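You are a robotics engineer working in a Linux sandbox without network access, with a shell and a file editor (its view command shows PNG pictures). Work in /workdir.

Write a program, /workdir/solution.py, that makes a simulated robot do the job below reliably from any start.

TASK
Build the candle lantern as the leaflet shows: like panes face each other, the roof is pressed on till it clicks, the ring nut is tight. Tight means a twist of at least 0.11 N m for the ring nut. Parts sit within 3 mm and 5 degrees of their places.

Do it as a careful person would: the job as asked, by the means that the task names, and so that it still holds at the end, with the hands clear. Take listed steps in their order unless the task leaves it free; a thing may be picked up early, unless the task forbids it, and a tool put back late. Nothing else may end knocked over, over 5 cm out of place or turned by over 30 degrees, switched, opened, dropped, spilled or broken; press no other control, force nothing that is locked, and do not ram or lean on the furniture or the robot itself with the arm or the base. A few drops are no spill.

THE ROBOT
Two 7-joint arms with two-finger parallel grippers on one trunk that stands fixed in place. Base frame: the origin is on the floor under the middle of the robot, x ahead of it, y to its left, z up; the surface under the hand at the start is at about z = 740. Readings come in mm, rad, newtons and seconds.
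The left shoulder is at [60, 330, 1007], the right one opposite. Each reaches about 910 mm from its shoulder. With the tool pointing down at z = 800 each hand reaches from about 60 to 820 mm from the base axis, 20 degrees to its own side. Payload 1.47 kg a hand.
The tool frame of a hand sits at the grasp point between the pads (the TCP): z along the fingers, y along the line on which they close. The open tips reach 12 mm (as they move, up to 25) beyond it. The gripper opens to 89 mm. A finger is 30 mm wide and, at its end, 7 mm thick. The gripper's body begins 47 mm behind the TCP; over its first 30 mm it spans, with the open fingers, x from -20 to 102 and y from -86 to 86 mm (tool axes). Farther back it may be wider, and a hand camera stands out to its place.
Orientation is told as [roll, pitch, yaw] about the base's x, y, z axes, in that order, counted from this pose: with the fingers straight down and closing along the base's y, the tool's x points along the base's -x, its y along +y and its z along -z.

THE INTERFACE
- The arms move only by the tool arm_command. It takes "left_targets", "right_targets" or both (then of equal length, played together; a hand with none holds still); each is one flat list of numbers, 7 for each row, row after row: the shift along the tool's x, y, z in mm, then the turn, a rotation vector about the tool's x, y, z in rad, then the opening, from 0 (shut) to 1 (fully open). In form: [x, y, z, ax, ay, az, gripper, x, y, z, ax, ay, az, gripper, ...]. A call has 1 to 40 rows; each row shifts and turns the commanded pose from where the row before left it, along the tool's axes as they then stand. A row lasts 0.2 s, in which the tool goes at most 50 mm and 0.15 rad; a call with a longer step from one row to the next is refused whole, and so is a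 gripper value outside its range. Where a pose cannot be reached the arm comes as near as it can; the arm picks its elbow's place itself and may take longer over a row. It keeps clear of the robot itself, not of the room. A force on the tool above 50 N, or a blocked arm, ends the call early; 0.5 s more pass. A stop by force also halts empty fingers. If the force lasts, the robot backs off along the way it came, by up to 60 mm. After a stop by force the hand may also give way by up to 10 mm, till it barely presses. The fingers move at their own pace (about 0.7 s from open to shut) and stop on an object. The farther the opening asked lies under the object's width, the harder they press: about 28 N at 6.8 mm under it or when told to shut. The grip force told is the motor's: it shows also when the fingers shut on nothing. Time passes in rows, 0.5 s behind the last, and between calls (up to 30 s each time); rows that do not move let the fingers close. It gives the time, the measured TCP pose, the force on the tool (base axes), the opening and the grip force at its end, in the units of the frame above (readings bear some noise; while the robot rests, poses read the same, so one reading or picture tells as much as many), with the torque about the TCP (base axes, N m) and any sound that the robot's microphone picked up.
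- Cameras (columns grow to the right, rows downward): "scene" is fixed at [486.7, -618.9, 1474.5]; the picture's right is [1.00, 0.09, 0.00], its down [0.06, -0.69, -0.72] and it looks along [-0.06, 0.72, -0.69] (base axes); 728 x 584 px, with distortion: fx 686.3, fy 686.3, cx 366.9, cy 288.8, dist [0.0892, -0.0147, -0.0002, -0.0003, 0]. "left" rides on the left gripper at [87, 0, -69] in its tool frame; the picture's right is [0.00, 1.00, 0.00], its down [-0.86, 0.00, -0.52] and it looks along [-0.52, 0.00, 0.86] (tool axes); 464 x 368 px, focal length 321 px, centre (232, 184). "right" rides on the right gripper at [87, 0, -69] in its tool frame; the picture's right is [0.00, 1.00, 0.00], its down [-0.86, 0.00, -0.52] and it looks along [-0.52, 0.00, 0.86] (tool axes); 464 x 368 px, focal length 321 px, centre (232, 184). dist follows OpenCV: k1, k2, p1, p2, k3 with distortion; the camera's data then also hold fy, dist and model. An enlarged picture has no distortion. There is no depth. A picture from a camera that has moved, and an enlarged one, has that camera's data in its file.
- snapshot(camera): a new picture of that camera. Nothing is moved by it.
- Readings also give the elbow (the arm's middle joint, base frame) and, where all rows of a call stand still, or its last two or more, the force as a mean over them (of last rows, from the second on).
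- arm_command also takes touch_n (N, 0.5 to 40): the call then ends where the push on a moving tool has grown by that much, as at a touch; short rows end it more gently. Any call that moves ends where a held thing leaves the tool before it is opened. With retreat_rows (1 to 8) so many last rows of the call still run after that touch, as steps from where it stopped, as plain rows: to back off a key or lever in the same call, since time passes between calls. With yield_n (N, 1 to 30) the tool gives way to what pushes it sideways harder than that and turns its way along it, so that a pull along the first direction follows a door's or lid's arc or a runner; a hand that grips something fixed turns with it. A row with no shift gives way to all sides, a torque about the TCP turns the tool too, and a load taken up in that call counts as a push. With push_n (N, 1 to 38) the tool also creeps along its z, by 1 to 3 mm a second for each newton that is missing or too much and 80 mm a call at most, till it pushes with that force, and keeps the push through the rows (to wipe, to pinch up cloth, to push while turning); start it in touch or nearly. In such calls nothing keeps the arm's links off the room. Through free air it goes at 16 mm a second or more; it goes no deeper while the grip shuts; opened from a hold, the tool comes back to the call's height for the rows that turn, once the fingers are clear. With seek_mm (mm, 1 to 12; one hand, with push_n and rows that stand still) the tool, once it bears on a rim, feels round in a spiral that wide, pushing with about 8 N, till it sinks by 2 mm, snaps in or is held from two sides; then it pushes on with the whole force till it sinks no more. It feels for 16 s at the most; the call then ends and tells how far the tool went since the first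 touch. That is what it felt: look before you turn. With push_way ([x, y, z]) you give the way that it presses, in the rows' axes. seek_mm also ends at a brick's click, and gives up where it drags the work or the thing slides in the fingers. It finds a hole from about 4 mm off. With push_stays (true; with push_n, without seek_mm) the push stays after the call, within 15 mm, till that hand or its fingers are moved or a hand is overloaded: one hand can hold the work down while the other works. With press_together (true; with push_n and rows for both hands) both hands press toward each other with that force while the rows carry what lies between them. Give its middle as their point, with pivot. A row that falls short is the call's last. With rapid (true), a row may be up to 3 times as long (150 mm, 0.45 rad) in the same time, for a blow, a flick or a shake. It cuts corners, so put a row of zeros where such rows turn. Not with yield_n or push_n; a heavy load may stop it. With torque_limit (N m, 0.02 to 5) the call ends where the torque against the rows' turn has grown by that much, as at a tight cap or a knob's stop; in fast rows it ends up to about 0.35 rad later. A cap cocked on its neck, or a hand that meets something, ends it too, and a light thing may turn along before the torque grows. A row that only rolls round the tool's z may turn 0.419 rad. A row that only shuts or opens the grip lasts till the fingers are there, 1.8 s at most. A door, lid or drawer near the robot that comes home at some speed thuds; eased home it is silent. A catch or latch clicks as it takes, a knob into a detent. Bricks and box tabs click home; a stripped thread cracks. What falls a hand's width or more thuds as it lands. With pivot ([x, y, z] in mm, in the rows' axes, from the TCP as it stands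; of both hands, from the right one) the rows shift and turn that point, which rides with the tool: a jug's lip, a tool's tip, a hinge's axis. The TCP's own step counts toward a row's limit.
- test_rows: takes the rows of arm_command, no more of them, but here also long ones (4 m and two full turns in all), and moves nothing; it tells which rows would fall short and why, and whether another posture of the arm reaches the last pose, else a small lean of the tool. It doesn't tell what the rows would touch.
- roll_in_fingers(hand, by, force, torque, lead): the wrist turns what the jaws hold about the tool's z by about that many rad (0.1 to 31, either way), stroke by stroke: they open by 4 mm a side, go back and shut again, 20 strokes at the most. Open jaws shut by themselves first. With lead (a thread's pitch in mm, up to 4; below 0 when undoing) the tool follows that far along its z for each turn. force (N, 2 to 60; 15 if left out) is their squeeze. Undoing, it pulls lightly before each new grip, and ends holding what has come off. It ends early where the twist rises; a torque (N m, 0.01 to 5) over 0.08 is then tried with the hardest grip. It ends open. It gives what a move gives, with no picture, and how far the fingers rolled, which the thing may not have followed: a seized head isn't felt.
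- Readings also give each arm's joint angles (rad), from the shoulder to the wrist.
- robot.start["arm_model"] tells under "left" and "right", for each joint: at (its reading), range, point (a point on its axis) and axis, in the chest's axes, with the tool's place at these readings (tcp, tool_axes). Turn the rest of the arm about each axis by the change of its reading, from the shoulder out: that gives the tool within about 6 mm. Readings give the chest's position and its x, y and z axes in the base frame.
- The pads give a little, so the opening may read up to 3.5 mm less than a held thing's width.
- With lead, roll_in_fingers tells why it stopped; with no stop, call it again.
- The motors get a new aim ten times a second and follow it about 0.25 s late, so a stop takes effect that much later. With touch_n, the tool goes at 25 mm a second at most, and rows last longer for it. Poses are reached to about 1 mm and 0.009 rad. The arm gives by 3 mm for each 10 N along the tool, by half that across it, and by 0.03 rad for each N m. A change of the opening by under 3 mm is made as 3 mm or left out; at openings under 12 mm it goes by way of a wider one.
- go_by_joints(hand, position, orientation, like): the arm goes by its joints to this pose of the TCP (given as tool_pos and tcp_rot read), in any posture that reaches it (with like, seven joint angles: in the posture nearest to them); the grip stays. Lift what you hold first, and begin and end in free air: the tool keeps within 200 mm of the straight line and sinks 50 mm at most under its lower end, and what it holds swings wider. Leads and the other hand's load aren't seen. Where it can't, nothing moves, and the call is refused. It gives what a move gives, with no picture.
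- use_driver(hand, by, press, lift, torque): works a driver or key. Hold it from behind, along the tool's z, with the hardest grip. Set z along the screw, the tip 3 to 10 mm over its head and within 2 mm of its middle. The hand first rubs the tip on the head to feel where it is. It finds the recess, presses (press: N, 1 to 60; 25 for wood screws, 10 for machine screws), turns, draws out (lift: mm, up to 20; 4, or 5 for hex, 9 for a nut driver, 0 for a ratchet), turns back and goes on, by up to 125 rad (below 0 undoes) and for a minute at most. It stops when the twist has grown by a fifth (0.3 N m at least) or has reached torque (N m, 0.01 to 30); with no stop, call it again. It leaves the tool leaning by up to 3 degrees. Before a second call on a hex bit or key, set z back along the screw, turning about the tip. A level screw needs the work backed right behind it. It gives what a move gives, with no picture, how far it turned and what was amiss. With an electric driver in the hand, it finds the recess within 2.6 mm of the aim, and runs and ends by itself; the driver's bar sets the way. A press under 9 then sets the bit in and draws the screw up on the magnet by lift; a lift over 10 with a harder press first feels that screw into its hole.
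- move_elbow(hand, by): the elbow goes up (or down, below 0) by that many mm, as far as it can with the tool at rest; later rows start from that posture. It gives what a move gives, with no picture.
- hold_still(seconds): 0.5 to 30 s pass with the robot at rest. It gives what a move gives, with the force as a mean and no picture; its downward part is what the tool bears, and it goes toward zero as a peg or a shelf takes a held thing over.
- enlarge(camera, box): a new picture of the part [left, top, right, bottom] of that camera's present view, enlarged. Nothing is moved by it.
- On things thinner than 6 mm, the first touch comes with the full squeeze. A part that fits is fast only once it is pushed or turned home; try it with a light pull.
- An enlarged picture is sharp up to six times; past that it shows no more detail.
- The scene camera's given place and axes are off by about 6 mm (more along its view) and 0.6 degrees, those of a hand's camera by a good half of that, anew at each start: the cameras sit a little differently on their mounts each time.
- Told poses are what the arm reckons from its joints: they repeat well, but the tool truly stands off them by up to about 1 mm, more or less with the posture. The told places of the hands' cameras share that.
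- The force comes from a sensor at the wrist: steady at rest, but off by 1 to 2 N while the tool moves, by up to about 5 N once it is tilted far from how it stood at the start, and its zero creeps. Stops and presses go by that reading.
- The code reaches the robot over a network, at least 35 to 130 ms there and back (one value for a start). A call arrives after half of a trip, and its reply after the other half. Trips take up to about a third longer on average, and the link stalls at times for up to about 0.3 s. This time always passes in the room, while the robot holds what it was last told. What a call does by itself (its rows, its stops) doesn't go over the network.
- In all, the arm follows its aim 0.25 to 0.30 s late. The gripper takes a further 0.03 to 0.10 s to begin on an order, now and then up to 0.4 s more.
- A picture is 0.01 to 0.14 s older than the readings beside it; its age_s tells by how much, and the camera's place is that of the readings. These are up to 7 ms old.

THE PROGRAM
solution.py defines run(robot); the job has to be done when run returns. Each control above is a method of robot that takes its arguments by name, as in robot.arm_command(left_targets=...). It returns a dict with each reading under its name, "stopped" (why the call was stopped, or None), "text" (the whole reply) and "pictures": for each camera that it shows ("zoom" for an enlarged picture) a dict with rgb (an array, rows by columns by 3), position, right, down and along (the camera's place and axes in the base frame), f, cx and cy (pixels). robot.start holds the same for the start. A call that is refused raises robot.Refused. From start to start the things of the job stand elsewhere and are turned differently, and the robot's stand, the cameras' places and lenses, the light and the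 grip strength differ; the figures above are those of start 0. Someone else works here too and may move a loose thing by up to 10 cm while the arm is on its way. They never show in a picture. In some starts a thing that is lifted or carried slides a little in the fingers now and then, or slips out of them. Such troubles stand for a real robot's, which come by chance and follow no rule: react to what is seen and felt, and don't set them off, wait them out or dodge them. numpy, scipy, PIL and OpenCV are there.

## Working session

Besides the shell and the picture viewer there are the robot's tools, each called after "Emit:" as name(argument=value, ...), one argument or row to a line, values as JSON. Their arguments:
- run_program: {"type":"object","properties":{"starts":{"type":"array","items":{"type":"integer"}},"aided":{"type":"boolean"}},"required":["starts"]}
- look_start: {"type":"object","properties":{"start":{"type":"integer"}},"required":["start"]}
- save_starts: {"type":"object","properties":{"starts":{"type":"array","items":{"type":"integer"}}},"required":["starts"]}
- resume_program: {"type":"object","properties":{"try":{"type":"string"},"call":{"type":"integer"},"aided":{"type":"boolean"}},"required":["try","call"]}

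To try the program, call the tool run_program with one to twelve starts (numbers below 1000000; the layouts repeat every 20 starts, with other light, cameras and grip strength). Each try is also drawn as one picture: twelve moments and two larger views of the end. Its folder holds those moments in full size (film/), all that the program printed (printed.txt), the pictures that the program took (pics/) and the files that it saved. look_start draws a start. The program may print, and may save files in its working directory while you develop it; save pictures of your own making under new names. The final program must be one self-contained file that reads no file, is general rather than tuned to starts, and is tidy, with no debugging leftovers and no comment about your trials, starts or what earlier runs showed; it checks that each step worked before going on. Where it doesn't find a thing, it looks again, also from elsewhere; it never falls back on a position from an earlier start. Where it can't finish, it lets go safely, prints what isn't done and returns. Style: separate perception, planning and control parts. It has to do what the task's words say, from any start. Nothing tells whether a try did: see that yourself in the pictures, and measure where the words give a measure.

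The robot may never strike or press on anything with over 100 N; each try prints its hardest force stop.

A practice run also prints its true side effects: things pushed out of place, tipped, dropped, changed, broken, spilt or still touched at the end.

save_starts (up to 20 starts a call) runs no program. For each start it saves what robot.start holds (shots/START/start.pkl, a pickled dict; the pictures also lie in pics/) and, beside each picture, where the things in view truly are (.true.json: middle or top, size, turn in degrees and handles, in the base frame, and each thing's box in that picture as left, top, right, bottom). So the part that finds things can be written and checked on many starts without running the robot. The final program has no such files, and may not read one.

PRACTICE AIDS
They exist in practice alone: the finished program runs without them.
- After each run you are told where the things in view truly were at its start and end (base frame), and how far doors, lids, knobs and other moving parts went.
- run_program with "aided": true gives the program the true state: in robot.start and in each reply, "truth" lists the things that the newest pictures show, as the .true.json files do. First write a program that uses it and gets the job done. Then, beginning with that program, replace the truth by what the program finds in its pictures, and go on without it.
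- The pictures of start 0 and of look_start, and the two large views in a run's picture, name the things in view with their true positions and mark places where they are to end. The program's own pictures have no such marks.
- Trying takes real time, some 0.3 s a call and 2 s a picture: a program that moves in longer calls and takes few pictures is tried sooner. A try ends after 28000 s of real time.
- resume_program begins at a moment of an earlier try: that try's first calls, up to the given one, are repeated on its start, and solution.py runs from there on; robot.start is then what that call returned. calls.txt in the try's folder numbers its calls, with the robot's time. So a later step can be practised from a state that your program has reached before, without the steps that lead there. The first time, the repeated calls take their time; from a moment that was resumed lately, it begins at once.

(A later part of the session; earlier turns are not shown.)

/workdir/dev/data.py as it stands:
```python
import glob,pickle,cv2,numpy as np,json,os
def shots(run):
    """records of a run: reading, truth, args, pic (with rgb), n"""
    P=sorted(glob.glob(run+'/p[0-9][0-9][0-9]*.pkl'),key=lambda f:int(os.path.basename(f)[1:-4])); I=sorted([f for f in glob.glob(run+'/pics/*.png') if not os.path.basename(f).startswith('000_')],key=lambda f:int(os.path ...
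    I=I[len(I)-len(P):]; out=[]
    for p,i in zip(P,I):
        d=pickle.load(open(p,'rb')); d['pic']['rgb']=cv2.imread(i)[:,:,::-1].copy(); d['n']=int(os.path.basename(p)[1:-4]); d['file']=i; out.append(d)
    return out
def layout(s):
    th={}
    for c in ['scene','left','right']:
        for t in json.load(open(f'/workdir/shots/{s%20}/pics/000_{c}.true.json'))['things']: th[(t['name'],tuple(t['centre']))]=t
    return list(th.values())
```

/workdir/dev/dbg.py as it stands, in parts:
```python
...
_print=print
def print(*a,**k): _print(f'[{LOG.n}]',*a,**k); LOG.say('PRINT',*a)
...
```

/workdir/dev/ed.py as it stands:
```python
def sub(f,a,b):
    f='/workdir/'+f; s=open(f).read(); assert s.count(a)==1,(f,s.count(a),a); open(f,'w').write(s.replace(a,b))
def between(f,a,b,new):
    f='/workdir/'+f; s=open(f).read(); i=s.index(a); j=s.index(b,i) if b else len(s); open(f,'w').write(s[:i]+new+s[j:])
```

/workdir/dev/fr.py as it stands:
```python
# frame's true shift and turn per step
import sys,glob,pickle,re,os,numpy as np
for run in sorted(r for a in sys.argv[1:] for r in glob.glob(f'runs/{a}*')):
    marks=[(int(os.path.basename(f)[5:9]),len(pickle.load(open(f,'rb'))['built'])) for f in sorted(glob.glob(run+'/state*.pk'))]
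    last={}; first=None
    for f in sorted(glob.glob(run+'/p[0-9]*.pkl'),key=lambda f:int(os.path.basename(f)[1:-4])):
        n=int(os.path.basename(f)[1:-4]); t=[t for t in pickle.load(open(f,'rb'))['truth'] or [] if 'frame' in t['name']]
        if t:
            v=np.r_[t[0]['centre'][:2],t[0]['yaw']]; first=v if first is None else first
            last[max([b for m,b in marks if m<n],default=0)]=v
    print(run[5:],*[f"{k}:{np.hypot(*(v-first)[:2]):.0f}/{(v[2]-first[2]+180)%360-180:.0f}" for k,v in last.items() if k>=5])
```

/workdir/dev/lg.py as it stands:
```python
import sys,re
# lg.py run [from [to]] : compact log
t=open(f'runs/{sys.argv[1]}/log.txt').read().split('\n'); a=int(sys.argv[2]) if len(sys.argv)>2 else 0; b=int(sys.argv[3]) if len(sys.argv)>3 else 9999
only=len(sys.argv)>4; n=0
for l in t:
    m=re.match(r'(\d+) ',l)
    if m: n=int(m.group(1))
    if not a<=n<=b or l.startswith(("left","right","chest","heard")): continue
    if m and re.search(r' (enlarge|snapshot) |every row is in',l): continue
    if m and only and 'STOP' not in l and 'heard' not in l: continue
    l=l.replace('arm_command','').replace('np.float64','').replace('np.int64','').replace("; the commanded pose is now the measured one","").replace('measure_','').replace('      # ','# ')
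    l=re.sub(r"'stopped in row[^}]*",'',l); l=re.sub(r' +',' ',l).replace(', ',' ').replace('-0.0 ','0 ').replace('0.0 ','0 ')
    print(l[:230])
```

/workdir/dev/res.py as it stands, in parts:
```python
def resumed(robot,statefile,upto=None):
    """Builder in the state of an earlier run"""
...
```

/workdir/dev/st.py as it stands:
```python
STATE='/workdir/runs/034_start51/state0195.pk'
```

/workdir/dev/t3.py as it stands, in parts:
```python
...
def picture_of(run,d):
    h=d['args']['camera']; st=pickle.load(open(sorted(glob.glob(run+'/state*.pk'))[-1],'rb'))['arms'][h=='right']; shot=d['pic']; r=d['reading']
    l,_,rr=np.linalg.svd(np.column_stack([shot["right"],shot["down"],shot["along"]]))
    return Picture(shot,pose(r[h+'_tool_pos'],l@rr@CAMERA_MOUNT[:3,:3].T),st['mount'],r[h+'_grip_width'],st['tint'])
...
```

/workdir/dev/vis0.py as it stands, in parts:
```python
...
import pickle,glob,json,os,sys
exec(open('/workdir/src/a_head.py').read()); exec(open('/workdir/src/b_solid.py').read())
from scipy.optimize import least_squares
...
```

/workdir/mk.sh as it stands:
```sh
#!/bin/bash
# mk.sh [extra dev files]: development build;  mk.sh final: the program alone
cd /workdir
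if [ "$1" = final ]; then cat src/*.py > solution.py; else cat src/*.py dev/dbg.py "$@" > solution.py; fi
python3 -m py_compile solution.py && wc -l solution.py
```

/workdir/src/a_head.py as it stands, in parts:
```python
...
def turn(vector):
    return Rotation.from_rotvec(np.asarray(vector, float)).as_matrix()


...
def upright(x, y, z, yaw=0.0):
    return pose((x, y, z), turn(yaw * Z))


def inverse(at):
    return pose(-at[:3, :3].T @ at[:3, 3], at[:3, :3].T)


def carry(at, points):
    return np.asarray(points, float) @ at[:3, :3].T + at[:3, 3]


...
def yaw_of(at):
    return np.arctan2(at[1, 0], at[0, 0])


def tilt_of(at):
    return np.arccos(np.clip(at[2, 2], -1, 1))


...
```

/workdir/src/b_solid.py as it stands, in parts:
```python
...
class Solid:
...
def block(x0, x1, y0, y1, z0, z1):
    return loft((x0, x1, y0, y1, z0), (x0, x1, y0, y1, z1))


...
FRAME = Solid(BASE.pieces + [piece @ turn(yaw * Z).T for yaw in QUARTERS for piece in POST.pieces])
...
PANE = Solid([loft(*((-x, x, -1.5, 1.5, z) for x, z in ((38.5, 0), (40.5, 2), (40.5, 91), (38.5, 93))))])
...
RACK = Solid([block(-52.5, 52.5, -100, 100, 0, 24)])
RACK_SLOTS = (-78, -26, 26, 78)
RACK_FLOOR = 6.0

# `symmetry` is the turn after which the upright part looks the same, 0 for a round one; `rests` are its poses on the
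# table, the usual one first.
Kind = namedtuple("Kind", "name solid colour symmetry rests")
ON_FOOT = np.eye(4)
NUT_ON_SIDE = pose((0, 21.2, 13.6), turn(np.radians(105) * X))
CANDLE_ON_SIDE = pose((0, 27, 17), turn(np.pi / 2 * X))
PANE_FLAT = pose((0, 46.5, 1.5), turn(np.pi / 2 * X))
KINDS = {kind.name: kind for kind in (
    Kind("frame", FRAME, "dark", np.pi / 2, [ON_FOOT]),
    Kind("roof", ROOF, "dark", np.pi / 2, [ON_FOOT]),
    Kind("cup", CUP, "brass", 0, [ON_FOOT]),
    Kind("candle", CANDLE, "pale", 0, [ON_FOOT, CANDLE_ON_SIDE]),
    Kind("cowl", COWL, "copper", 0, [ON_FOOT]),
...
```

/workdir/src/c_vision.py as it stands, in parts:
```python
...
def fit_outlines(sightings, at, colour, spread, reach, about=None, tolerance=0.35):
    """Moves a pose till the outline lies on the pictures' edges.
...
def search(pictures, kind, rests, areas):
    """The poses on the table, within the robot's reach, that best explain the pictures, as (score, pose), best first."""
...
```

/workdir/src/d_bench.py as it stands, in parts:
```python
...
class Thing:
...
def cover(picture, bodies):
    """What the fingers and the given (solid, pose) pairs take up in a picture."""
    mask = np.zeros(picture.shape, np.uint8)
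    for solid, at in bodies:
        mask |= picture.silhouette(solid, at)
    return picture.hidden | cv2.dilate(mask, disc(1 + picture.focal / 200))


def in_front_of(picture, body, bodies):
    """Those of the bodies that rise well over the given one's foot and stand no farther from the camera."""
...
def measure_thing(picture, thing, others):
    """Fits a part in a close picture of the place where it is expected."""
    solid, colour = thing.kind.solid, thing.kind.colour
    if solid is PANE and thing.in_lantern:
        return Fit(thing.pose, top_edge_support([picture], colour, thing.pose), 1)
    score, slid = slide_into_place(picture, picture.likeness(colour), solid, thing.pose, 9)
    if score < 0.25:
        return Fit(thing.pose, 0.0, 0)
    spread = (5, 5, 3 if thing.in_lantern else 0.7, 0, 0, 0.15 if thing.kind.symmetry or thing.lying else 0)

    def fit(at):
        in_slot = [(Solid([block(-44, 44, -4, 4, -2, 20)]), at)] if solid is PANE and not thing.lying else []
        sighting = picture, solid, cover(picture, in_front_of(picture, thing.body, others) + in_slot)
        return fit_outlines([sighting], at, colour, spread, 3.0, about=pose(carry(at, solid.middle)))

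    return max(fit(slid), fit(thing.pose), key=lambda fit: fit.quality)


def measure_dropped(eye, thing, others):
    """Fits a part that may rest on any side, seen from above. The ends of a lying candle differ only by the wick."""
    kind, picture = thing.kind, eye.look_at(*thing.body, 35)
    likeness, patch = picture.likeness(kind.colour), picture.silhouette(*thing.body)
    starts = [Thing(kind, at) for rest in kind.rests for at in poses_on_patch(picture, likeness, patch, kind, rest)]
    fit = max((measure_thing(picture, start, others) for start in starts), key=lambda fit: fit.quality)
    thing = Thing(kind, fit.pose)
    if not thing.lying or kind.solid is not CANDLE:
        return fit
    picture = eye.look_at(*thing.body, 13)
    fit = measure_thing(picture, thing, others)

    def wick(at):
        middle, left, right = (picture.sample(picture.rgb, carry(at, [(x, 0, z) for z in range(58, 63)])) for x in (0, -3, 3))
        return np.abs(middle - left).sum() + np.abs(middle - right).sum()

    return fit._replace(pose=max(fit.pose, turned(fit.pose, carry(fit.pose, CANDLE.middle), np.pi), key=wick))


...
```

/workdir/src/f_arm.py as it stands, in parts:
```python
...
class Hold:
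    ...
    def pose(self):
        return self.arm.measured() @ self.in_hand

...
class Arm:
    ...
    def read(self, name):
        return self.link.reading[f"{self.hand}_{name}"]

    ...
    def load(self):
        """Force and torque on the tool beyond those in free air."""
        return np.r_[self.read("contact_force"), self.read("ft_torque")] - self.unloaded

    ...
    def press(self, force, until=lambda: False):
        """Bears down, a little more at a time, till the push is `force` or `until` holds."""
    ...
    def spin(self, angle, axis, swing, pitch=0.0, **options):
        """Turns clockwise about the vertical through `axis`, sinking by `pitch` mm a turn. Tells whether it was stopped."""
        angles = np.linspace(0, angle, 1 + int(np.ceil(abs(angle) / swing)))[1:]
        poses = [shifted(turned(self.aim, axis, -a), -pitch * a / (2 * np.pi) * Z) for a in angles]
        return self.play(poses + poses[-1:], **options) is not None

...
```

```bash
cd /workdir && python3 dev/lg.py 037_start63 240 280 | grep -v "^[0-9]* [0-9.]* go_by" | cut -c1-170 | head -40; python3 - <<'EOF'
import pickle,glob
for f in sorted(glob.glob('/workdir/runs/037_start63/p2[1-7]*.pkl')):
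    d=pickle.load(open(f,'rb'))
    for t in d['truth'] or []:
        if 'green' in t['name'] and t['centre'][1]>60 and t['centre'][0]<540: print(f[-8:],{k:v for k,v in t.items() if k in('centre','tilt','yaw')})
EOF
```

```text
# PLAN green pane right>right wound 0.7/0.7 room 6/60
# fit thing green q0.63 n112 d[-6.57 4.99 -0.18] r[-0. -0. -3.05] at[508.76 81.22 745.82] yaw-3.0
# fit thing green q0.63 n92 d[-2.3 -2.85 0.15] r[ 0. -0. -2.97] at[521.67 80.61 746.15] yaw-3.0
245 362.2 Rx3 [508.3 80.8 873.9] [-0.002 0.004 -0.054] F[0.2 0.3 -0.2] T[-0.05 0.04 0.0] w15.6/0.1 q[0.7 0.1 0 -2.3]
246 364.9 {'touch_n': 5.0} Rx10 [509.1 81.0 823.9] [-0.002 0.003 -0.053] F[0.4 0 -0.1] T[0.01 0.07 0.0] w15.6/0.1 q[0.7 0.1 -0.1 -2.3]
247 366.1 Rx2 [508.9 82.4 824.3] [0.002 0.002 -0.031] F[1.2 2.6 -0.1] T[0.06 0.01 0.66] w3.6/25.3 q[0.7 0.1 -0.1 -2.3]
248 367.8 Rx6 [509.0 81.1 938.6] [0 0.002 -0.054] F[0.3 0.1 -0.4] T[-0.01 0.04 0.01] w0.0/23.0 q[0.7 0.1 -0.1 -2.3] STOP stopped in row 5 (right hand): the held thing lef
# PRINT Looking again as the part slipped out of the fingers.
249 368.9 Lx2 [340.8 459.3 1019.9] [0 0.253 0.698] F[0.3 0.2 -0.6] T[-0.05 0.08 0.01] w88.4/0.2 q[-0.1 -0.3 0 -2.8]
250 369.9 Rx2 [509.0 81.2 938.6] [0 0 -0.054] F[0.6 0.1 -0.4] T[-0.01 0.09 0.01] w0.0/22.9 q[0.7 0.1 -0.1 -2.3]
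251 371.2 Rx2 [509.0 81.2 938.6] [0 0 -0.054] F[0.6 0 -0.5] T[0.01 0.08 0.01] w14.8/0 q[0.7 0.1 -0.1 -2.3]
252 372.7 Rx4 [508.8 80.9 988.2] [0 0 -0.054] F[0.4 0.2 -0.4] T[-0.03 0.06 0.0] w14.8/0 q[0.7 0.1 -0.1 -2.3]
255 378.7 Lx2 [370.5 330.4 1119.9] [0 0.258 0.22] F[0.5 0.2 -0.5] T[-0.04 0.11 0.01] w14.4/0.1 q[0.4 -0.4 0 -2.8]
258 381.9 Lx2 [369.8 130.1 1120.2] [0 0.261 0.0] F[0.4 0.4 -0.4] T[-0.05 0.07 0.0] w88.8/0.1 q[0.9 -0.3 0.1 -2.6]
262 387.4 Rx2 [369.8 -329.9 1120.1] [0 0.262 -0.223] F[0.2 0 -0.5] T[0.02 0.05 0.01] w14.8/0 q[0.4 -0.4 0 -2.8]
265 390.6 Rx2 [370 -129.6 1119.6] [-0.003 0.256 -0.002] F[0.3 0 -0.5] T[0.01 0.07 0.01] w88.4/0 q[0.9 -0.3 0.1 -2.6]
# fit lantern_in_place dark q0.94 n249 d[ 0.71 0.04 -0.52] r[ 0. 0. -0.68] at[574.93 -31.97 738.92] yaw77.0
# SURVEY [574. -32. 793.] True True [('roof' 403 -9 768) ('cowl' 486 -214 746) ('nut_' 497 -322 748) ('green pane' 524 84 792)]
# ===== green pane cpu 19
# PLAN green pane right>right wound 0.7/0.7 room 7/60
# fit thing green q0.73 n89 d[-1.28 0.73 -0.1 ] r[-0. 0. -0.36] at[521.8 85.42 745.9 ] yaw-0.4
# fit thing green q0.74 n88 d[-2.53 1.58 -0.12] r[-0. 0. -0.37] at[521.82 85.41 745.88] yaw-0.4
272 395.4 Rx2 [521.5 85.4 874.3] [0.004 0 -0.004] F[0.5 0.4 -0.2] T[-0.05 0.08 0.01] w15.9/0 q[0.7 0.1 -0.1 -2.4]
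273 398.3 {'touch_n': 5.0} Rx11 [521.6 85.4 823.9] [0.002 0 -0.004] F[0.7 0.4 -0.4] T[-0.05 0.1 0.01] w15.9/0.1 q[0.7 0.1 -0.1 -2.4]
274 399.6 Rx2 [522.2 83.2 824.1] [-0.005 0 -0.002] F[0.4 -2.9 0.4] T[-0.23 0.08 0.12] w3.2/25.0 q[0.7 0.1 -0.1 -2.4]
275 401.5 Rx6 [521.9 85.5 950.2] [0.002 0 -0.003] F[0.5 0.6 -0.9] T[-0.08 0.08 0.0] w2.8/25.0 q[0.6 0.1 -0.1 -2.4]
# HELD green pane est d[-1.5 0. 0. ] r[0. 0. 0.] | true d[-2.8 -0.4 0.1] tilt 0 yaw 0
# fit lantern dark q0.90 n353 d[0.88 0.58 0.24] r[ 0. 0. -0.55] at[575.1 -31.43 739.68] yaw77.2
279 404.1 Rx2 [563.1 -75.8 938.4] [-0.002 -0.002 -0.222] F[0.5 0.3 -0.7] T[-0.04 0.08 0.01] w2.8/25.1 q[0.4 0.1 0 -2.4]
280 408.6 {'touch_n': 4.0} Rx19 [563.2 -76.2 919.8] [-0.002 -0.002 -0.222] F[0.3 0.3 -0.7] T[-0.08 0.1 0.01] w2.8/24.7 q[0.4 0.1 0 -2.4]
p217.pkl {'centre': [524.0, 82.0, 792.0], 'yaw': 0.0, 'tilt': 0}
p229.pkl {'centre': [516.0, 82.0, 800.0], 'yaw': 0.0, 'tilt': 13}
p232.pkl {'centre': [516.0, 82.0, 800.0], 'yaw': 0.0, 'tilt': 13}
p236.pkl {'centre': [516.0, 82.0, 800.0], 'yaw': 0.0, 'tilt': 13}
p239.pkl {'centre': [516.0, 82.0, 800.0], 'yaw': 0.0, 'tilt': 13}
p244.pkl {'centre': [516.0, 82.0, 800.0], 'yaw': 0.0, 'tilt': 13}
p256.pkl {'centre': [524.0, 84.0, 793.0], 'yaw': 0.0, 'tilt': 2}
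p259.pkl {'centre': [524.0, 84.0, 793.0], 'yaw': 0.0, 'tilt': 2}
p263.pkl {'centre': [524.0, 84.0, 793.0], 'yaw': 0.0, 'tilt': 2}
p266.pkl {'centre': [524.0, 84.0, 793.0], 'yaw': 0.0, 'tilt': 2}
p271.pkl {'centre': [524.0, 84.0, 793.0], 'yaw': 0.0, 'tilt': 2}
```

```bash
cd /workdir && grep -n "tilt_of(in_hand)\|stripe = ramp" src/d_bench.py && cat > /tmp/ed2.py <<'EOF'
exec(open('/workdir/dev/ed.py').read())
sub('src/b_solid.py','''RACK_FLOOR = 6.0
''','''RACK_FLOOR = 6.0


def cocked(angle):
    """A pane's pose in its slot when one corner stands on the floor and the lower edge rests on the slot's end."""
    side = np.sign(angle)
    return pose((side * 41.5 - (24 - RACK_FLOOR) / np.tan(angle)) * X, turn(-angle * Y)) @ pose(side * 38.5 * X)

''')
between('src/d_bench.py','''    spread = (5, 5, 3 if thing.in_lantern''','''def measure_dropped''','''    in_rack = solid is PANE and not thing.lying

    def fit(at, spread):
        in_slot = [(Solid([block(-44, 44, -4, 4, -2, 20)]), at)] if in_rack else []
        sighting = picture, solid, cover(picture, in_front_of(picture, thing.body, others) + in_slot)
        return fit_outlines([sighting], at, colour, spread, 3.0, about=upright(*carry(at, solid.middle), yaw_of(at)))

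    spread = (5, 5, 3 if thing.in_lantern else 0.7, 0, 0, 0.15 if thing.kind.symmetry or thing.lying else 0)
    fits = [fit(slid, spread), fit(thing.pose, spread)]
    if in_rack and max(fit.quality for fit in fits) < 0.85:
        fits += [fit(thing.pose @ cocked(side * angle), (3, 3, 1, 0.02, 0.02, 0.02))
                 for angle in np.radians([12.5, 14, 16, 18, 21, 24, 28]) for side in (1, -1)]
    return max(fits, key=lambda fit: fit.quality)


''')
EOF
cat dev/ed.py; python3 /tmp/ed2.py; sed -n '/^def measure_thing/,/^def measure_dropped/p' src/d_bench.py; sed -n '/^RACK_FLOOR/,/^Kind/p' src/b_solid.py
```

```text
247:    stripe = ramp(middle - np.maximum(np.minimum(left, right), 0), 0.1, 0.3)
255:    if kind.solid is PANE and tilt_of(in_hand) > 2.5:
def sub(f,a,b):
    f='/workdir/'+f; s=open(f).read(); assert s.count(a)==1,(f,s.count(a),a); open(f,'w').write(s.replace(a,b))
def between(f,a,b,new):
    f='/workdir/'+f; s=open(f).read(); i=s.index(a); j=s.index(b,i) if b else len(s); open(f,'w').write(s[:i]+new+s[j:])
def measure_thing(picture, thing, others):
    """Fits a part in a close picture of the place where it is expected."""
    solid, colour = thing.kind.solid, thing.kind.colour
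    if solid is PANE and thing.in_lantern:
        return Fit(thing.pose, top_edge_support([picture], colour, thing.pose), 1)
    score, slid = slide_into_place(picture, picture.likeness(colour), solid, thing.pose, 9)
    if score < 0.25:
        return Fit(thing.pose, 0.0, 0)
    in_rack = solid is PANE and not thing.lying

    def fit(at, spread):
        in_slot = [(Solid([block(-44, 44, -4, 4, -2, 20)]), at)] if in_rack else []
        sighting = picture, solid, cover(picture, in_front_of(picture, thing.body, others) + in_slot)
        return fit_outlines([sighting], at, colour, spread, 3.0, about=upright(*carry(at, solid.middle), yaw_of(at)))

    spread = (5, 5, 3 if thing.in_lantern else 0.7, 0, 0, 0.15 if thing.kind.symmetry or thing.lying else 0)
    fits = [fit(slid, spread), fit(thing.pose, spread)]
    if in_rack and max(fit.quality for fit in fits) < 0.85:
        fits += [fit(thing.pose @ cocked(side * angle), (3, 3, 1, 0.02, 0.02, 0.02))
                 for angle in np.radians([12.5, 14, 16, 18, 21, 24, 28]) for side in (1, -1)]
    return max(fits, key=lambda fit: fit.quality)


def measure_dropped(eye, thing, others):
RACK_FLOOR = 6.0


def cocked(angle):
    """A pane's pose in its slot when one corner stands on the floor and the lower edge rests on the slot's end."""
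    side = np.sign(angle)
    return pose((side * 41.5 - (24 - RACK_FLOOR) / np.tan(angle)) * X, turn(-angle * Y)) @ pose(side * 38.5 * X)


# `symmetry` is the turn after which the upright part looks the same, 0 for a round one; `rests` are its poses on the
# table, the usual one first.
Kind = namedtuple("Kind", "name solid colour symmetry rests")
```

```bash
cd /workdir && cat > dev/h2.py <<'EOF'
exec(open('/workdir/dev/t3.py').read().split("if __name__")[0])
import re,os
cnt=0;Q=[]
for run in sorted(glob.glob('runs/0[23][0-9]_*')):
    if int(run[5:8])<34 or not os.path.exists(run+'/log.txt') or not glob.glob(run+'/state*.pk'): continue
    L=open(run+'/log.txt').read().split('\n'); want=[]
    for i,l in enumerate(L):
        m=re.search(r'fit measure_thing (orange|green) ',l)
        if m and not L[i-1].lstrip().startswith('#'): want.append((int(L[i-1].split()[0]),m[1]))
    if not want: continue
    S={d['n']:d for d in shots(run)}; states=[pickle.load(open(f,'rb')) for f in sorted(glob.glob(run+'/state*.pk'))]
    for n,col in want:
        if n not in S: continue
        st=[s for s in states if s['n']<n][-1]; p=picture_of(run,S[n])
        loose=[Thing(KINDS[a],b) for a,b in st['loose']]; c=[t for t in loose if t.kind.colour==col]
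        if not c: continue
        th=min(c,key=lambda t:abs(np.linalg.norm((t.middle-p.tool[:3,3])[:2])-30)+5*abs((inverse(t.pose)@p.tool)[0,3])+100*(not 20<(inverse(p.tool)@t.pose)[1,3]*-1<40))
        if th.lying: continue
        others=[t.body for t in loose if t is not th]+[(RACK,st['rack']),(FRAME,st['frame'])]
        f=measure_thing(p,th,others); mid=carry(f.pose,PANE.middle)
        t=min([t for t in S[n]['truth'] if col in t['name']],key=lambda t:np.linalg.norm(t['centre']-mid)); e=mid-t['centre']; Q.append(f.quality)
        if f.quality<0.85 or tilt_of(f.pose)>.01 or np.abs(e).max()>2.5 or t['tilt']>1: print(run[5:],n,col,f'q{f.quality:.2f} n{f.count} err',e.round(1),'tilt',np.degrees(tilt_of(f.pose)).round(1),'true',t['tilt'])
print(len(Q),np.percentile(Q,[5,25,50]))
EOF
python3 dev/h2.py
```

```text
037_start63 178 orange q0.77 n87 err [-1.8  1.7 -0.7] tilt 0.0 true 2
037_start63 197 green q0.80 n87 err [-1.8  2.  -0.9] tilt 0.0 true 2
037_start63 244 green q0.98 n92 err [ 1.2  0.1 -0.5] tilt 13.3 true 13
037_start63 271 green q0.79 n96 err [-8.5  2.9  7.9] tilt 14.7 true 2
038_start1009 176 orange q0.98 n96 err [-0.8  0.1 -1. ] tilt 15.5 true 16
038_start1009 200 orange q0.98 n96 err [-1.3  0.6 -2. ] tilt 15.2 true 16
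038_start1009 224 orange q0.98 n97 err [-0.8  0.1 -1. ] tilt 15.4 true 16
038_start1009 248 orange q0.99 n93 err [-0.7  0.2 -1. ] tilt 15.4 true 16
038_start1009 272 orange q0.99 n94 err [-0.9  0.3 -1. ] tilt 15.4 true 16
109 [0.96 0.98 0.98]
```

```bash
cd /workdir && cat > /tmp/ed3.py <<'EOF'
exec(open('/workdir/dev/ed.py').read())
between('src/b_solid.py','RACK_FLOOR = 6.0','# `symmetry` is','''RACK_FLOOR = 6.0

# How a pane that has slid back into its slot may stand: leaning, or cocked with its lower edge on the slot's end.
ASKEW = [pose(axes=turn(side * 0.04 * X)) for side in (1, -1)] + [
    pose(side * (41.5 - 18 / np.tan(angle)) * X, turn(-side * angle * Y)) @ pose(side * 38.5 * X)
    for angle in np.radians([12.5, 14, 16, 18, 21, 24, 28]) for side in (1, -1)]

''')
sub('src/d_bench.py','''        fits += [fit(thing.pose @ cocked(side * angle), (3, 3, 1, 0.02, 0.02, 0.02))
                 for angle in np.radians([12.5, 14, 16, 18, 21, 24, 28]) for side in (1, -1)]
''','''        fits += [fit(thing.pose @ stand, (3, 3, 1, 0.02, 0.02, 0.02)) for stand in ASKEW]
''')
EOF
python3 /tmp/ed3.py; python3 dev/h2.py
```

```text
037_start63 178 orange q0.99 n90 err [-0.5  0.2 -0.9] tilt 1.9 true 2
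037_start63 197 green q0.99 n89 err [-0.1  0.3 -0.9] tilt 2.1 true 2
037_start63 244 green q0.98 n92 err [ 1.2  0.1 -0.5] tilt 13.3 true 13
037_start63 271 green q0.98 n91 err [-0.5 -0.4 -0.9] tilt 2.2 true 2
038_start1009 176 orange q0.98 n96 err [-0.8  0.1 -1. ] tilt 15.5 true 16
038_start1009 200 orange q0.98 n96 err [-1.3  0.6 -2. ] tilt 15.2 true 16
038_start1009 224 orange q0.98 n97 err [-0.8  0.1 -1. ] tilt 15.4 true 16
038_start1009 248 orange q0.99 n93 err [-0.7  0.2 -1. ] tilt 15.4 true 16
038_start1009 272 orange q0.99 n94 err [-0.9  0.3 -1. ] tilt 15.4 true 16
109 [0.96 0.98 0.98]
```

```bash
cd /workdir && python3 dev/lg.py 038_start1011 268 322 | sed -e 's/ q\[[^]]*\]//' | cut -c1-170; python3 dev/fr.py 038
```

```text
268 466.5 {'torque_limit': 0.06} Rx28 [476.8 -18.1 956.5] [-0.007 0 1.836] F[-0.1 2.7 0.5] T[-0.02 -0.05 0.03] w6.0/27.4
269 467.9 Rx2 [477.1 -18.7 956.2] [-0.005 -0.009 1.836] F[0 0.1 -0.3] T[-0.02 0.01 0.01] w46.1/0.1
270 473.3 Rx24 [476.8 -18.1 955.9] [0.009 0.017 -1.305] F[-0.2 0.1 -0.2] T[0 -0.03 0.01] w46.1/0.1
271 474.7 Rx2 [477.9 -17.8 955.7] [0.009 0.017 -1.305] F[2.0 1.2 -0.2] T[-0.04 0.03 0.01] w6.0/27.8
272 484.1 {'torque_limit': 0.06} Rx28 [476.3 -18.5 955.4] [0.002 0.001 1.84] F[-2.5 0.1 -0.2] T[-0.26 -0.05 0.0] w6.0/27.4
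273 485.3 Rx2 [477.0 -19.1 955.3] [-0.003 -0.008 1.84] F[-0.5 0.2 -0.4] T[-0.02 -0.06 0.01] w46.1/0
274 490.7 Rx24 [476.3 -18.0 955.5] [0.007 0.018 -1.3] F[-0.2 0.2 -0.4] T[-0.02 -0.02 0.01] w46.1/0
275 492.1 Rx2 [475.9 -18.0 955.2] [0.006 0.017 -1.3] F[-1.3 -0.2 -0.2] T[-0.04 0.05 0.02] w6.0/27.6
276 498.7 {'torque_limit': 0.06} Rx28 [476.8 -18.2 955.5] [-0.005 0 1.841] F[-0.9 2.6 -0.3] T[-0.23 -0.09 0.01] w6.0/27.6
277 500.1 Rx2 [476.5 -18.9 955.3] [-0.003 -0.009 1.841] F[-0.2 0.3 -0.3] T[-0.04 -0.02 0.01] w46.1/0.1
278 505.5 Rx24 [476.5 -17.3 955.0] [0.006 0.019 -1.302] F[-0.1 0.4 -0.1] T[-0.04 -0.01 0.0] w46.1/0
279 506.9 Rx2 [476.8 -17.5 954.7] [0.006 0.019 -1.302] F[1.4 0.2 -0.2] T[0 -0.02 0.01] w6.0/27.5
280 508.1 Rx3 [476.8 -17.5 954.7] [0.006 0.019 -1.302] F[-0.7 -1.2 4.5] T[-0.07 0.07 0.0] w6.0/27.4
281 509.3 Rx3 [476.8 -17.5 954.7] [0.007 0.019 -1.302] F[-2.6 -2.8 9.1] T[-0.08 0.1 0.01] w6.0/27.4
282 510.3 Rx2 [476.8 -17.5 954.7] [0.009 0.019 -1.302] F[-1.1 -1.6 10.0] T[-0.12 0.11 0.01] w6.0/27.5
283 511.3 Rx2 [476.9 -17.4 954.7] [0.007 0.019 -1.302] F[-3.8 -3.7 12.2] T[-0.12 0.14 0.0] w6.0/27.1
284 521.5 {'torque_limit': 0.06} Rx40 [479.0 -19.6 954.0] [-0.009 0.017 2.992] F[-0.7 -3.9 10.1] T[-0.25 -0.19 0.03] w6.0/27.2
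285 526.9 {'torque_limit': 0.06} Rx24 [477.7 -20 953.9] [-0.007 0 1.839] F[-3.1 -5.4 11.2] T[-0.38 0.01 0.05] w6.0/27.7
286 528.1 Rx3 [477.6 -20.1 953.9] [-0.007 -0.001 1.841] F[2.3 0 2.6] T[-0.26 -0.06 0.02] w6.0/27.5
287 529.1 Rx2 [477.6 -20.2 953.9] [-0.007 -0.001 1.841] F[2.4 1.5 0.8] T[-0.23 -0.05 0.0] w6.0/27.5
288 530 Rx2 [477.7 -20.2 953.9] [-0.005 -0.004 1.843] F[-0.1 0.5 2.1] T[-0.21 -0.09 0.0] w6.0/27.7
289 531.0 Rx2 [477.7 -20.2 953.9] [-0.005 -0.004 1.843] F[0.3 0.7 0.3] T[-0.13 -0.02 0.01] w6.0/27.3
290 532.5 Rx2 [477.7 -20.2 953.9] [-0.005 -0.005 1.843] F[-0.3 0.3 -0.4] T[-0.04 -0.04 0.01] w46.1/0
291 537.8 Rx24 [475.0 -15.5 953.7] [-0.009 -0.003 -1.299] F[-0.1 0.1 -0.3] T[-0.01 0 0.01] w46.1/0
292 539.2 Rx2 [475.3 -15.5 953.6] [-0.009 -0.003 -1.3] F[1.0 0.2 -0.2] T[-0.02 -0.04 0.0] w6.0/27.5
293 540.5 Rx3 [475.3 -15.6 953.6] [-0.005 -0.004 -1.3] F[0.4 0.1 3.9] T[-0.07 -0.03 0.01] w6.0/27.7
294 541.7 Rx3 [475.3 -15.6 953.6] [-0.003 -0.004 -1.3] F[-1.4 -1.5 8.5] T[-0.11 0.03 0.0] w6.0/27.7
295 542.6 Rx2 [475.3 -15.6 953.6] [-0.003 -0.004 -1.3] F[-1.9 -2.1 10.1] T[-0.1 0.05 0.0] w6.0/27.2
296 543.6 Rx2 [475.3 -15.6 953.6] [-0.003 -0.004 -1.3] F[-2.8 -2.6 11.7] T[-0.11 0.04 0.0] w6.0/27.9
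297 554.6 {'torque_limit': 0.06} Rx40 [479.2 -18.8 953.1] [-0.008 0 3.012] F[-3.8 -5.3 12.1] T[-0.27 0.03 0.05] w6.0/27.6
298 558.6 {'torque_limit': 0.06} Rx25 [478.7 -19.3 952.9] [-0.003 -0.002 2.257] F[-0.5 -0.5 0.3] T[-0.02 0.03 -0.06] w6.0/27.6 STOP stopped in row 17 (right hand): the to
299 559.8 Rx3 [478.8 -19.3 952.9] [-0.005 -0.002 2.258] F[-1.8 -1.3 4.9] T[-0.11 0.09 -0.01] w6.0/27.3
300 561.0 Rx3 [478.8 -19.3 952.9] [-0.005 -0.002 2.258] F[-3.8 -2.8 9.4] T[-0.13 0.15 -0.01] w6.0/27.5
301 562.2 Rx3 [478.8 -19.3 952.9] [-0.007 -0.001 2.259] F[-5.5 -4.2 14.1] T[-0.17 0.21 0.01] w6.0/26.9
302 563.4 Rx3 [478.9 -19.3 952.9] [-0.009 -0.001 2.259] F[-6.7 -5.2 17.2] T[-0.17 0.24 0.01] w6.0/27.5
303 564.4 Rx2 [479.0 -19.2 952.9] [-0.009 -0.001 2.26] F[-7.3 -5.6 18.7] T[-0.19 0.25 0.03] w6.0/27.0
304 565.6 Rx3 [478.8 -18.1 952.8] [-0.012 -0.001 2.234] F[-5.6 -3.2 18.0] T[-0.21 0.21 0.13] w6.0/27.1
305 566.8 Rx3 [478.8 -18.1 952.7] [-0.011 -0.002 2.208] F[-5.6 -3.7 18.0] T[-0.19 0.15 0.17] w6.0/27.6
306 568.0 Rx3 [478.7 -18.1 952.7] [-0.01 -0.002 2.176] F[-5.4 -3.4 17.9] T[-0.21 0.17 0.21] w6.0/27.4
307 569.2 Rx3 [478.6 -18.2 952.7] [-0.011 -0.002 2.147] F[-5.2 -3.2 17.7] T[-0.23 0.2 0.25] w6.0/27.9
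308 570.4 Rx3 [478.5 -18.2 952.7] [-0.011 -0.002 2.119] F[-5.0 -3.3 17.8] T[-0.21 0.21 0.26] w6.0/27.1
309 571.6 Rx3 [478.4 -18.4 952.7] [-0.01 -0.002 2.115] F[2.0 2.0 4.6] T[-0.09 0 0.15] w6.0/27.4
310 572.5 Rx2 [478.5 -18.6 952.7] [-0.009 -0.002 2.114] F[1.0 1.6 2.6] T[-0.08 -0.03 0.11] w6.0/26.8
311 573.5 Rx2 [478.6 -18.7 952.7] [-0.007 -0.002 2.114] F[1.5 2.5 1.0] T[-0.07 -0.04 0.08] w6.0/27.3
312 574.5 Rx2 [478.7 -18.7 952.7] [-0.005 -0.002 2.112] F[0.4 0.4 0.2] T[-0.03 -0.04 0.13] w6.0/27.7
# STEP tighten 0.25
# fit in_hand brass q1.00 n33 d[-0.99 0.08 0.87] r[-0. -1.4 -0. ] at[477.06 -15.65 907.93] yaw121.0
# HELD nut est d[-1.8 0.1 0.8] r[-0. -1.6 -0. ] | true d[-2.2 0.2 0.5] tilt 0 yaw -0
# PRINT The ring nut is tightened to 0.25 N m.
314 575.9 Rx2 [478.7 -18.7 952.6] [-0.005 -0.002 2.103] F[-0.2 0.4 -0.4] T[-0.06 -0.03 0.01] w20.9/0.1
315 576.8 Lx2 [340.2 459.8 1020.3] [-0.001 0.248 0.699] F[0.3 -0.6 -0.1] T[0.08 0.06 -0.04] w37.7/0
316 577.8 Rx2 [478.7 -18.6 952.7] [-0.005 -0.002 2.103] F[-0.1 0.4 -0.3] T[-0.06 -0.01 0.01] w20.9/0.1
317 579.0 Rx2 [478.7 -18.6 952.7] [-0.005 -0.002 2.103] F[-0.3 0.3 -0.3] T[-0.04 -0.03 0.01] w36.0/0.1
318 580.4 Rx4 [478.3 -18.6 1002.5] [-0.005 -0.002 2.103] F[-0.1 0.1 -0.7] T[-0.03 -0.01 0.01] w36.0/0
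319 586.3 go_by_joints Rx0 [340.2 -459.6 1020.1] [0 0.25 -0.698] F[-0.2 0.3 -0.3] T[-0.03 -0.01 0.02] w36.0/0.1
# PRINT The lantern is built.

038_start1000 5:0/0 6:0/0 7:1/0 8:0/-4
038_start1001 5:0/0 6:0/0 7:0/0 8:0/-3
038_start1002 5:0/0 6:0/0 7:1/0 8:5/-12
038_start1003 5:0/0 6:0/0 7:1/0 8:1/-3
038_start1004 5:0/0 6:0/-1 7:1/-1 8:4/-5
038_start1005 5:0/0 6:0/0 7:2/0 8:1/0
038_start1006 5:0/0 6:0/0 7:1/0 8:1/-1
038_start1007 5:0/0 6:1/0 7:0/0 8:2/-2
038_start1008 5:1/0 6:1/1 7:1/1 8:5/-5
038_start1009
038_start1010 5:0/0 6:0/0 7:1/0 8:2/-3
038_start1011 5:1/0 6:0/0 7:2/0 8:3/-35
```

```bash
cd /workdir && cat dev/e32.py dev/res.py; cat dev/st.py | head -20; ls runs/038_start1011/state*; grep -n "=====" runs/038_start1011/log.txt | tail -2; grep -B3 -A3 "^22[0-9] " runs/038_start1011/calls.txt | head -0; tail -3 runs/038_start1011/calls.txt | cut -c1-200
```

```text
# the frame's true pose after each stroke; resumed before the nut
exec(open('/workdir/dev/res.py').read())
def _where(tag):
    T=LOG.snapshot(camera='scene').get('truth') or []
    f=[t for t in T if 'frame' in t['name']]; n=[t for t in T if 'nut' in t['name']]
    LOG.say('AT',tag,f and (np.round(f[0]['centre'][:2],1),round(f[0]['yaw'],1)),n and np.round(n[0]['centre'],1))
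for _n in('run_down','catch_thread','tighten'): _wrap(Builder,_n,(lambda n:lambda *a:_where(n+' after'))(_n),(lambda n:lambda *a:_where(n+' before'))(_n))
def _run(robot):
    b=resumed(robot,STATE); b.set_in(*b.fetch('nut')); b.hands.clear()
def resumed(robot,statefile,upto=None):
    """Builder in the state of an earlier run"""
    st=_pk.load(open(statefile,'rb'))
    robot.start['pictures']={h:dict(a['lens']) for h,a in zip(HANDS,st['arms'])}
    robot.start.setdefault('arm_model',{h:{'point':[[60,330*s,0]]} for h,s in zip(HANDS,(1,-1))})
    robot.start.setdefault('chest position',[0,0,1007])
    b=Builder(robot); B=b.bench
    if st['frame'] is not None: B.frame=Thing(KINDS['frame'],st['frame'])
    if st['rack'] is not None: B.rack=Thing(KINDS['rack'],st['rack'])
    if st['leaflet']: B.leaflet=(Solid(st['leaflet'][0]),st['leaflet'][1])
    B.loose=[Thing(KINDS[n],p) for n,p in st['loose']]; B.built=[(KINDS[n],p) for n,p in st['built']]; B.table=st['table']
    for a,s in zip(b.hands.arms,st['arms']):
        a.eye.mount,a.eye.tint=s['mount'],s['tint']; a.opening=a.width
        a.heading=a.bearing(a.aim)+a.side*a.wrist_turn(a.aim)
    return b
STATE='/workdir/runs/034_start51/state0195.pk'
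runs/038_start1011/state0027.pk
runs/038_start1011/state0049.pk
runs/038_start1011/state0072.pk
runs/038_start1011/state0094.pk
runs/038_start1011/state0113.pk
runs/038_start1011/state0132.pk
runs/038_start1011/state0152.pk
runs/038_start1011/state0185.pk
runs/038_start1011/state0205.pk
252:      # ===== cowl cpu 5
281:      # ===== nut cpu 6
317 579.0 s arm_command
318 580.4 s arm_command
319 586.3 s go_by_joints
```

```bash
cd /workdir && echo "STATE='/workdir/runs/038_start1011/state0205.pk'" > dev/st.py && cat > dev/e34.py <<'EOF'
# twist and the frame's turn in small steps through the last stroke
exec(open('/workdir/dev/res.py').read())
def _where(arm,tag):
    T=LOG.snapshot(camera='scene').get('truth') or []
    f=[t for t in T if 'frame' in t['name']]
    _print(tag,round(arm.heading,2),arm.read('contact_force'),arm.read('ft_torque'),f and (np.round(f[0]['centre'][:2],1),round(f[0]['yaw'],1)))
def _run(robot):
    b=resumed(robot,STATE); arm=b.hands.arms[1]; arm.opening=0.0; arm.unloaded=np.r_[0,0,-.3,0,0,0.]
    axis=np.array([477.06,-17.4]); _where(arm,'start'); arm.press(11.0); _where(arm,'pressed')
    for k in range(11):
        s=arm.spin(0.28,axis,0.05,1.0,torque_limit=0.06); _where(arm,f'{k} {s}')
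EOF
./mk.sh dev/st.py dev/e34.py
```

```text
1918 solution.py
```

Emit:
resume_program(
  try="038_start1011",
  call=292,
  aided=true,
)

```text
start 1011: the program ran to its end; ended at 566 s after 28 calls; force stops 0; side effects: lantern nut is still touched; picture: runs/039_start1011/film.png
truly, at the start (base frame, mm): lantern frame middle [479.0, -18.0, 794.0], turned 4.0 degrees; votive cup middle [338.0, 53.0, 754.0], turned -171.0 degrees; votive candle middle [381.0, 283.0, 767.0], turned -122.0 degrees; orange glass pane middle [424.0, 238.0, 792.0], turned 0.0 degrees; green glass pane middle [424.0, 134.0, 792.0], turned 0.0 degrees; orange glass pane middle [424.0, 186.0, 792.0], turned 0.0 degrees; green glass pane middle [424.0, 82.0, 792.0], turned 0.0 degrees; copper cowl middle [359.0, -173.0, 746.0], turned -139.0 degrees; lantern roof middle [405.0, -414.0, 778.0], turned -113.0 degrees; leaflet middle [708.0, 61.0, 873.0], turned -107.0 degrees
truly, at the end (base frame, mm): lantern frame middle [476.0, -15.0, 794.0], turned -31.0 degrees; votive cup middle [476.0, -16.0, 760.0], turned 127.0 degrees; votive candle middle [476.0, -16.0, 776.0], turned 102.0 degrees; orange glass pane middle [452.0, -55.0, 798.0], turned -31.0 degrees; green glass pane middle [437.0, 8.0, 798.0], turned 59.0 degrees; orange glass pane middle [500.0, 25.0, 798.0], turned -31.0 degrees; green glass pane middle [516.0, -40.0, 798.0], turned 59.0 degrees; copper cowl middle [477.0, -16.0, 902.0], turned 145.0 degrees; lantern roof middle [476.0, -15.0, 878.0], turned -31.0 degrees; ring nut middle [476.0, -15.0, 930.0], turned 127.0 degrees; leaflet middle [708.0, 61.0, 873.0], turned -107.0 degrees
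start -1.3 [1.0, 0.2, -0.2] [-0.02, -0.04, 0.0] (array([476., -18.]), -29.0)
pressed -1.3 [-2.7, -2.6, 11.6] [-0.11, 0.04, 0.01] (array([476., -18.]), -29.0)
0 False -1.58 [-1.9, -3.2, 11.5] [-0.35, 0.02, 0.02] (array([476., -18.]), -29.0)
1 False -1.86 [-3.5, -4.7, 12.4] [-0.23, 0.02, 0.02] (array([476., -18.]), -29.0)
2 False -2.14 [-3.9, -4.6, 12.7] [-0.21, 0.15, 0.02] (array([476., -18.]), -29.0)
3 False -2.42 [-3.1, -5.5, 11.5] [-0.28, 0.1, 0.03] (array([476., -18.]), -29.0)
4 False -2.7 [-3.2, -5.7, 11.0] [-0.29, 0.1, 0.05] (array([476., -18.]), -29.0)
5 False -2.98 [-3.2, -5.6, 11.0] [-0.3, 0.11, 0.04] (array([476., -18.]), -29.0)
6 False -3.26 [-4.4, -3.7, 10.8] [-0.3, 0.04, 0.04] (array([476., -16.]), -31.0)
7 False -3.54 [-4.9, -4.0, 10.9] [-0.31, 0.0, 0.05] (array([476., -15.]), -31.0)
8 False -3.82 [-4.9, -2.2, 10.6] [-0.33, 0.02, 0.05] (array([476., -15.]), -31.0)
9 True -4.05 [0.1, 0.1, -0.2] [-0.1, 0.06, -0.04] (array([476., -15.]), -31.0)
10 True -4.07 [-0.3, 0.2, 0.0] [-0.09, 0.02, -0.08] (array([476., -15.]), -31.0)
```

```bash
cd /workdir && ./mk.sh dev/st.py dev/e32.py
```

```text
1916 solution.py
```

Emit:
resume_program(
  try="038_start1011",
  call=205,
  aided=true,
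)

```text
start 1011: the program ran to its end; ended at 577 s after 138 calls; force stops 0; side effects: none; picture: runs/040_start1011/film.png
truly, at the start (base frame, mm): lantern frame middle [479.0, -18.0, 794.0], turned 4.0 degrees; votive cup middle [338.0, 53.0, 754.0], turned -171.0 degrees; votive candle middle [381.0, 283.0, 767.0], turned -122.0 degrees; orange glass pane middle [424.0, 238.0, 792.0], turned 0.0 degrees; green glass pane middle [424.0, 134.0, 792.0], turned 0.0 degrees; orange glass pane middle [424.0, 186.0, 792.0], turned 0.0 degrees; green glass pane middle [424.0, 82.0, 792.0], turned 0.0 degrees; copper cowl middle [359.0, -173.0, 746.0], turned -139.0 degrees; lantern roof middle [405.0, -414.0, 778.0], turned -113.0 degrees; leaflet middle [708.0, 61.0, 873.0], turned -107.0 degrees
truly, at the end (base frame, mm): lantern frame middle [477.0, -17.0, 794.0], turned 1.0 degrees; votive cup middle [478.0, -18.0, 760.0], turned 159.0 degrees; votive candle middle [478.0, -18.0, 776.0], turned 134.0 degrees; orange glass pane middle [478.0, -64.0, 798.0], turned 1.0 degrees; green glass pane middle [432.0, -18.0, 798.0], turned 91.0 degrees; orange glass pane middle [476.0, 29.0, 798.0], turned 1.0 degrees; green glass pane middle [524.0, -16.0, 798.0], turned 91.0 degrees; copper cowl middle [477.0, -17.0, 902.0], turned 177.0 degrees; lantern roof middle [477.0, -17.0, 878.0], turned 1.0 degrees; ring nut middle [477.0, -17.0, 930.0], turned 153.0 degrees
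[132] The ring nut is tightened to 0.24 N m.
```

```bash
cd /workdir && grep " AT " runs/040_start1011/log.txt | sed 's/array//g' | cut -c1-100
```

```text
      # AT catch_thread before (([477., -18.]), 4.0) []
      # AT catch_thread after (([477., -18.]), 4.0) []
      # AT run_down before (([477., -18.]), 4.0) []
      # AT run_down after (([477., -18.]), 4.0) []
      # AT run_down before (([477., -18.]), 4.0) []
      # AT run_down after (([476., -18.]), 4.0) []
      # AT run_down before (([476., -18.]), 4.0) []
      # AT run_down after (([476., -18.]), 4.0) []
      # AT run_down before (([476., -18.]), 4.0) []
      # AT run_down after (([476., -18.]), 4.0) []
      # AT run_down before (([476., -18.]), 4.0) []
      # AT run_down after (([476., -18.]), 4.0) []
      # AT run_down before (([476., -18.]), 4.0) []
      # AT run_down after (([476., -17.]), 3.0) []
      # AT run_down before (([476., -17.]), 3.0) []
      # AT run_down after (([476., -17.]), 2.0) []
      # AT run_down before (([476., -17.]), 2.0) []
      # AT run_down after (([476., -17.]), 2.0) []
      # AT run_down before (([476., -17.]), 2.0) []
      # AT run_down after (([477., -18.]), 1.0) []
      # AT run_down before (([477., -18.]), 1.0) []
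      # AT run_down after (([477., -18.]), 1.0) []
      # AT run_down before (([477., -18.]), 1.0) []
      # AT run_down after (([477., -18.]), 1.0) []
      # AT tighten before (([477., -18.]), 1.0) []
      # AT tighten after (([477., -17.]), 1.0) []
```

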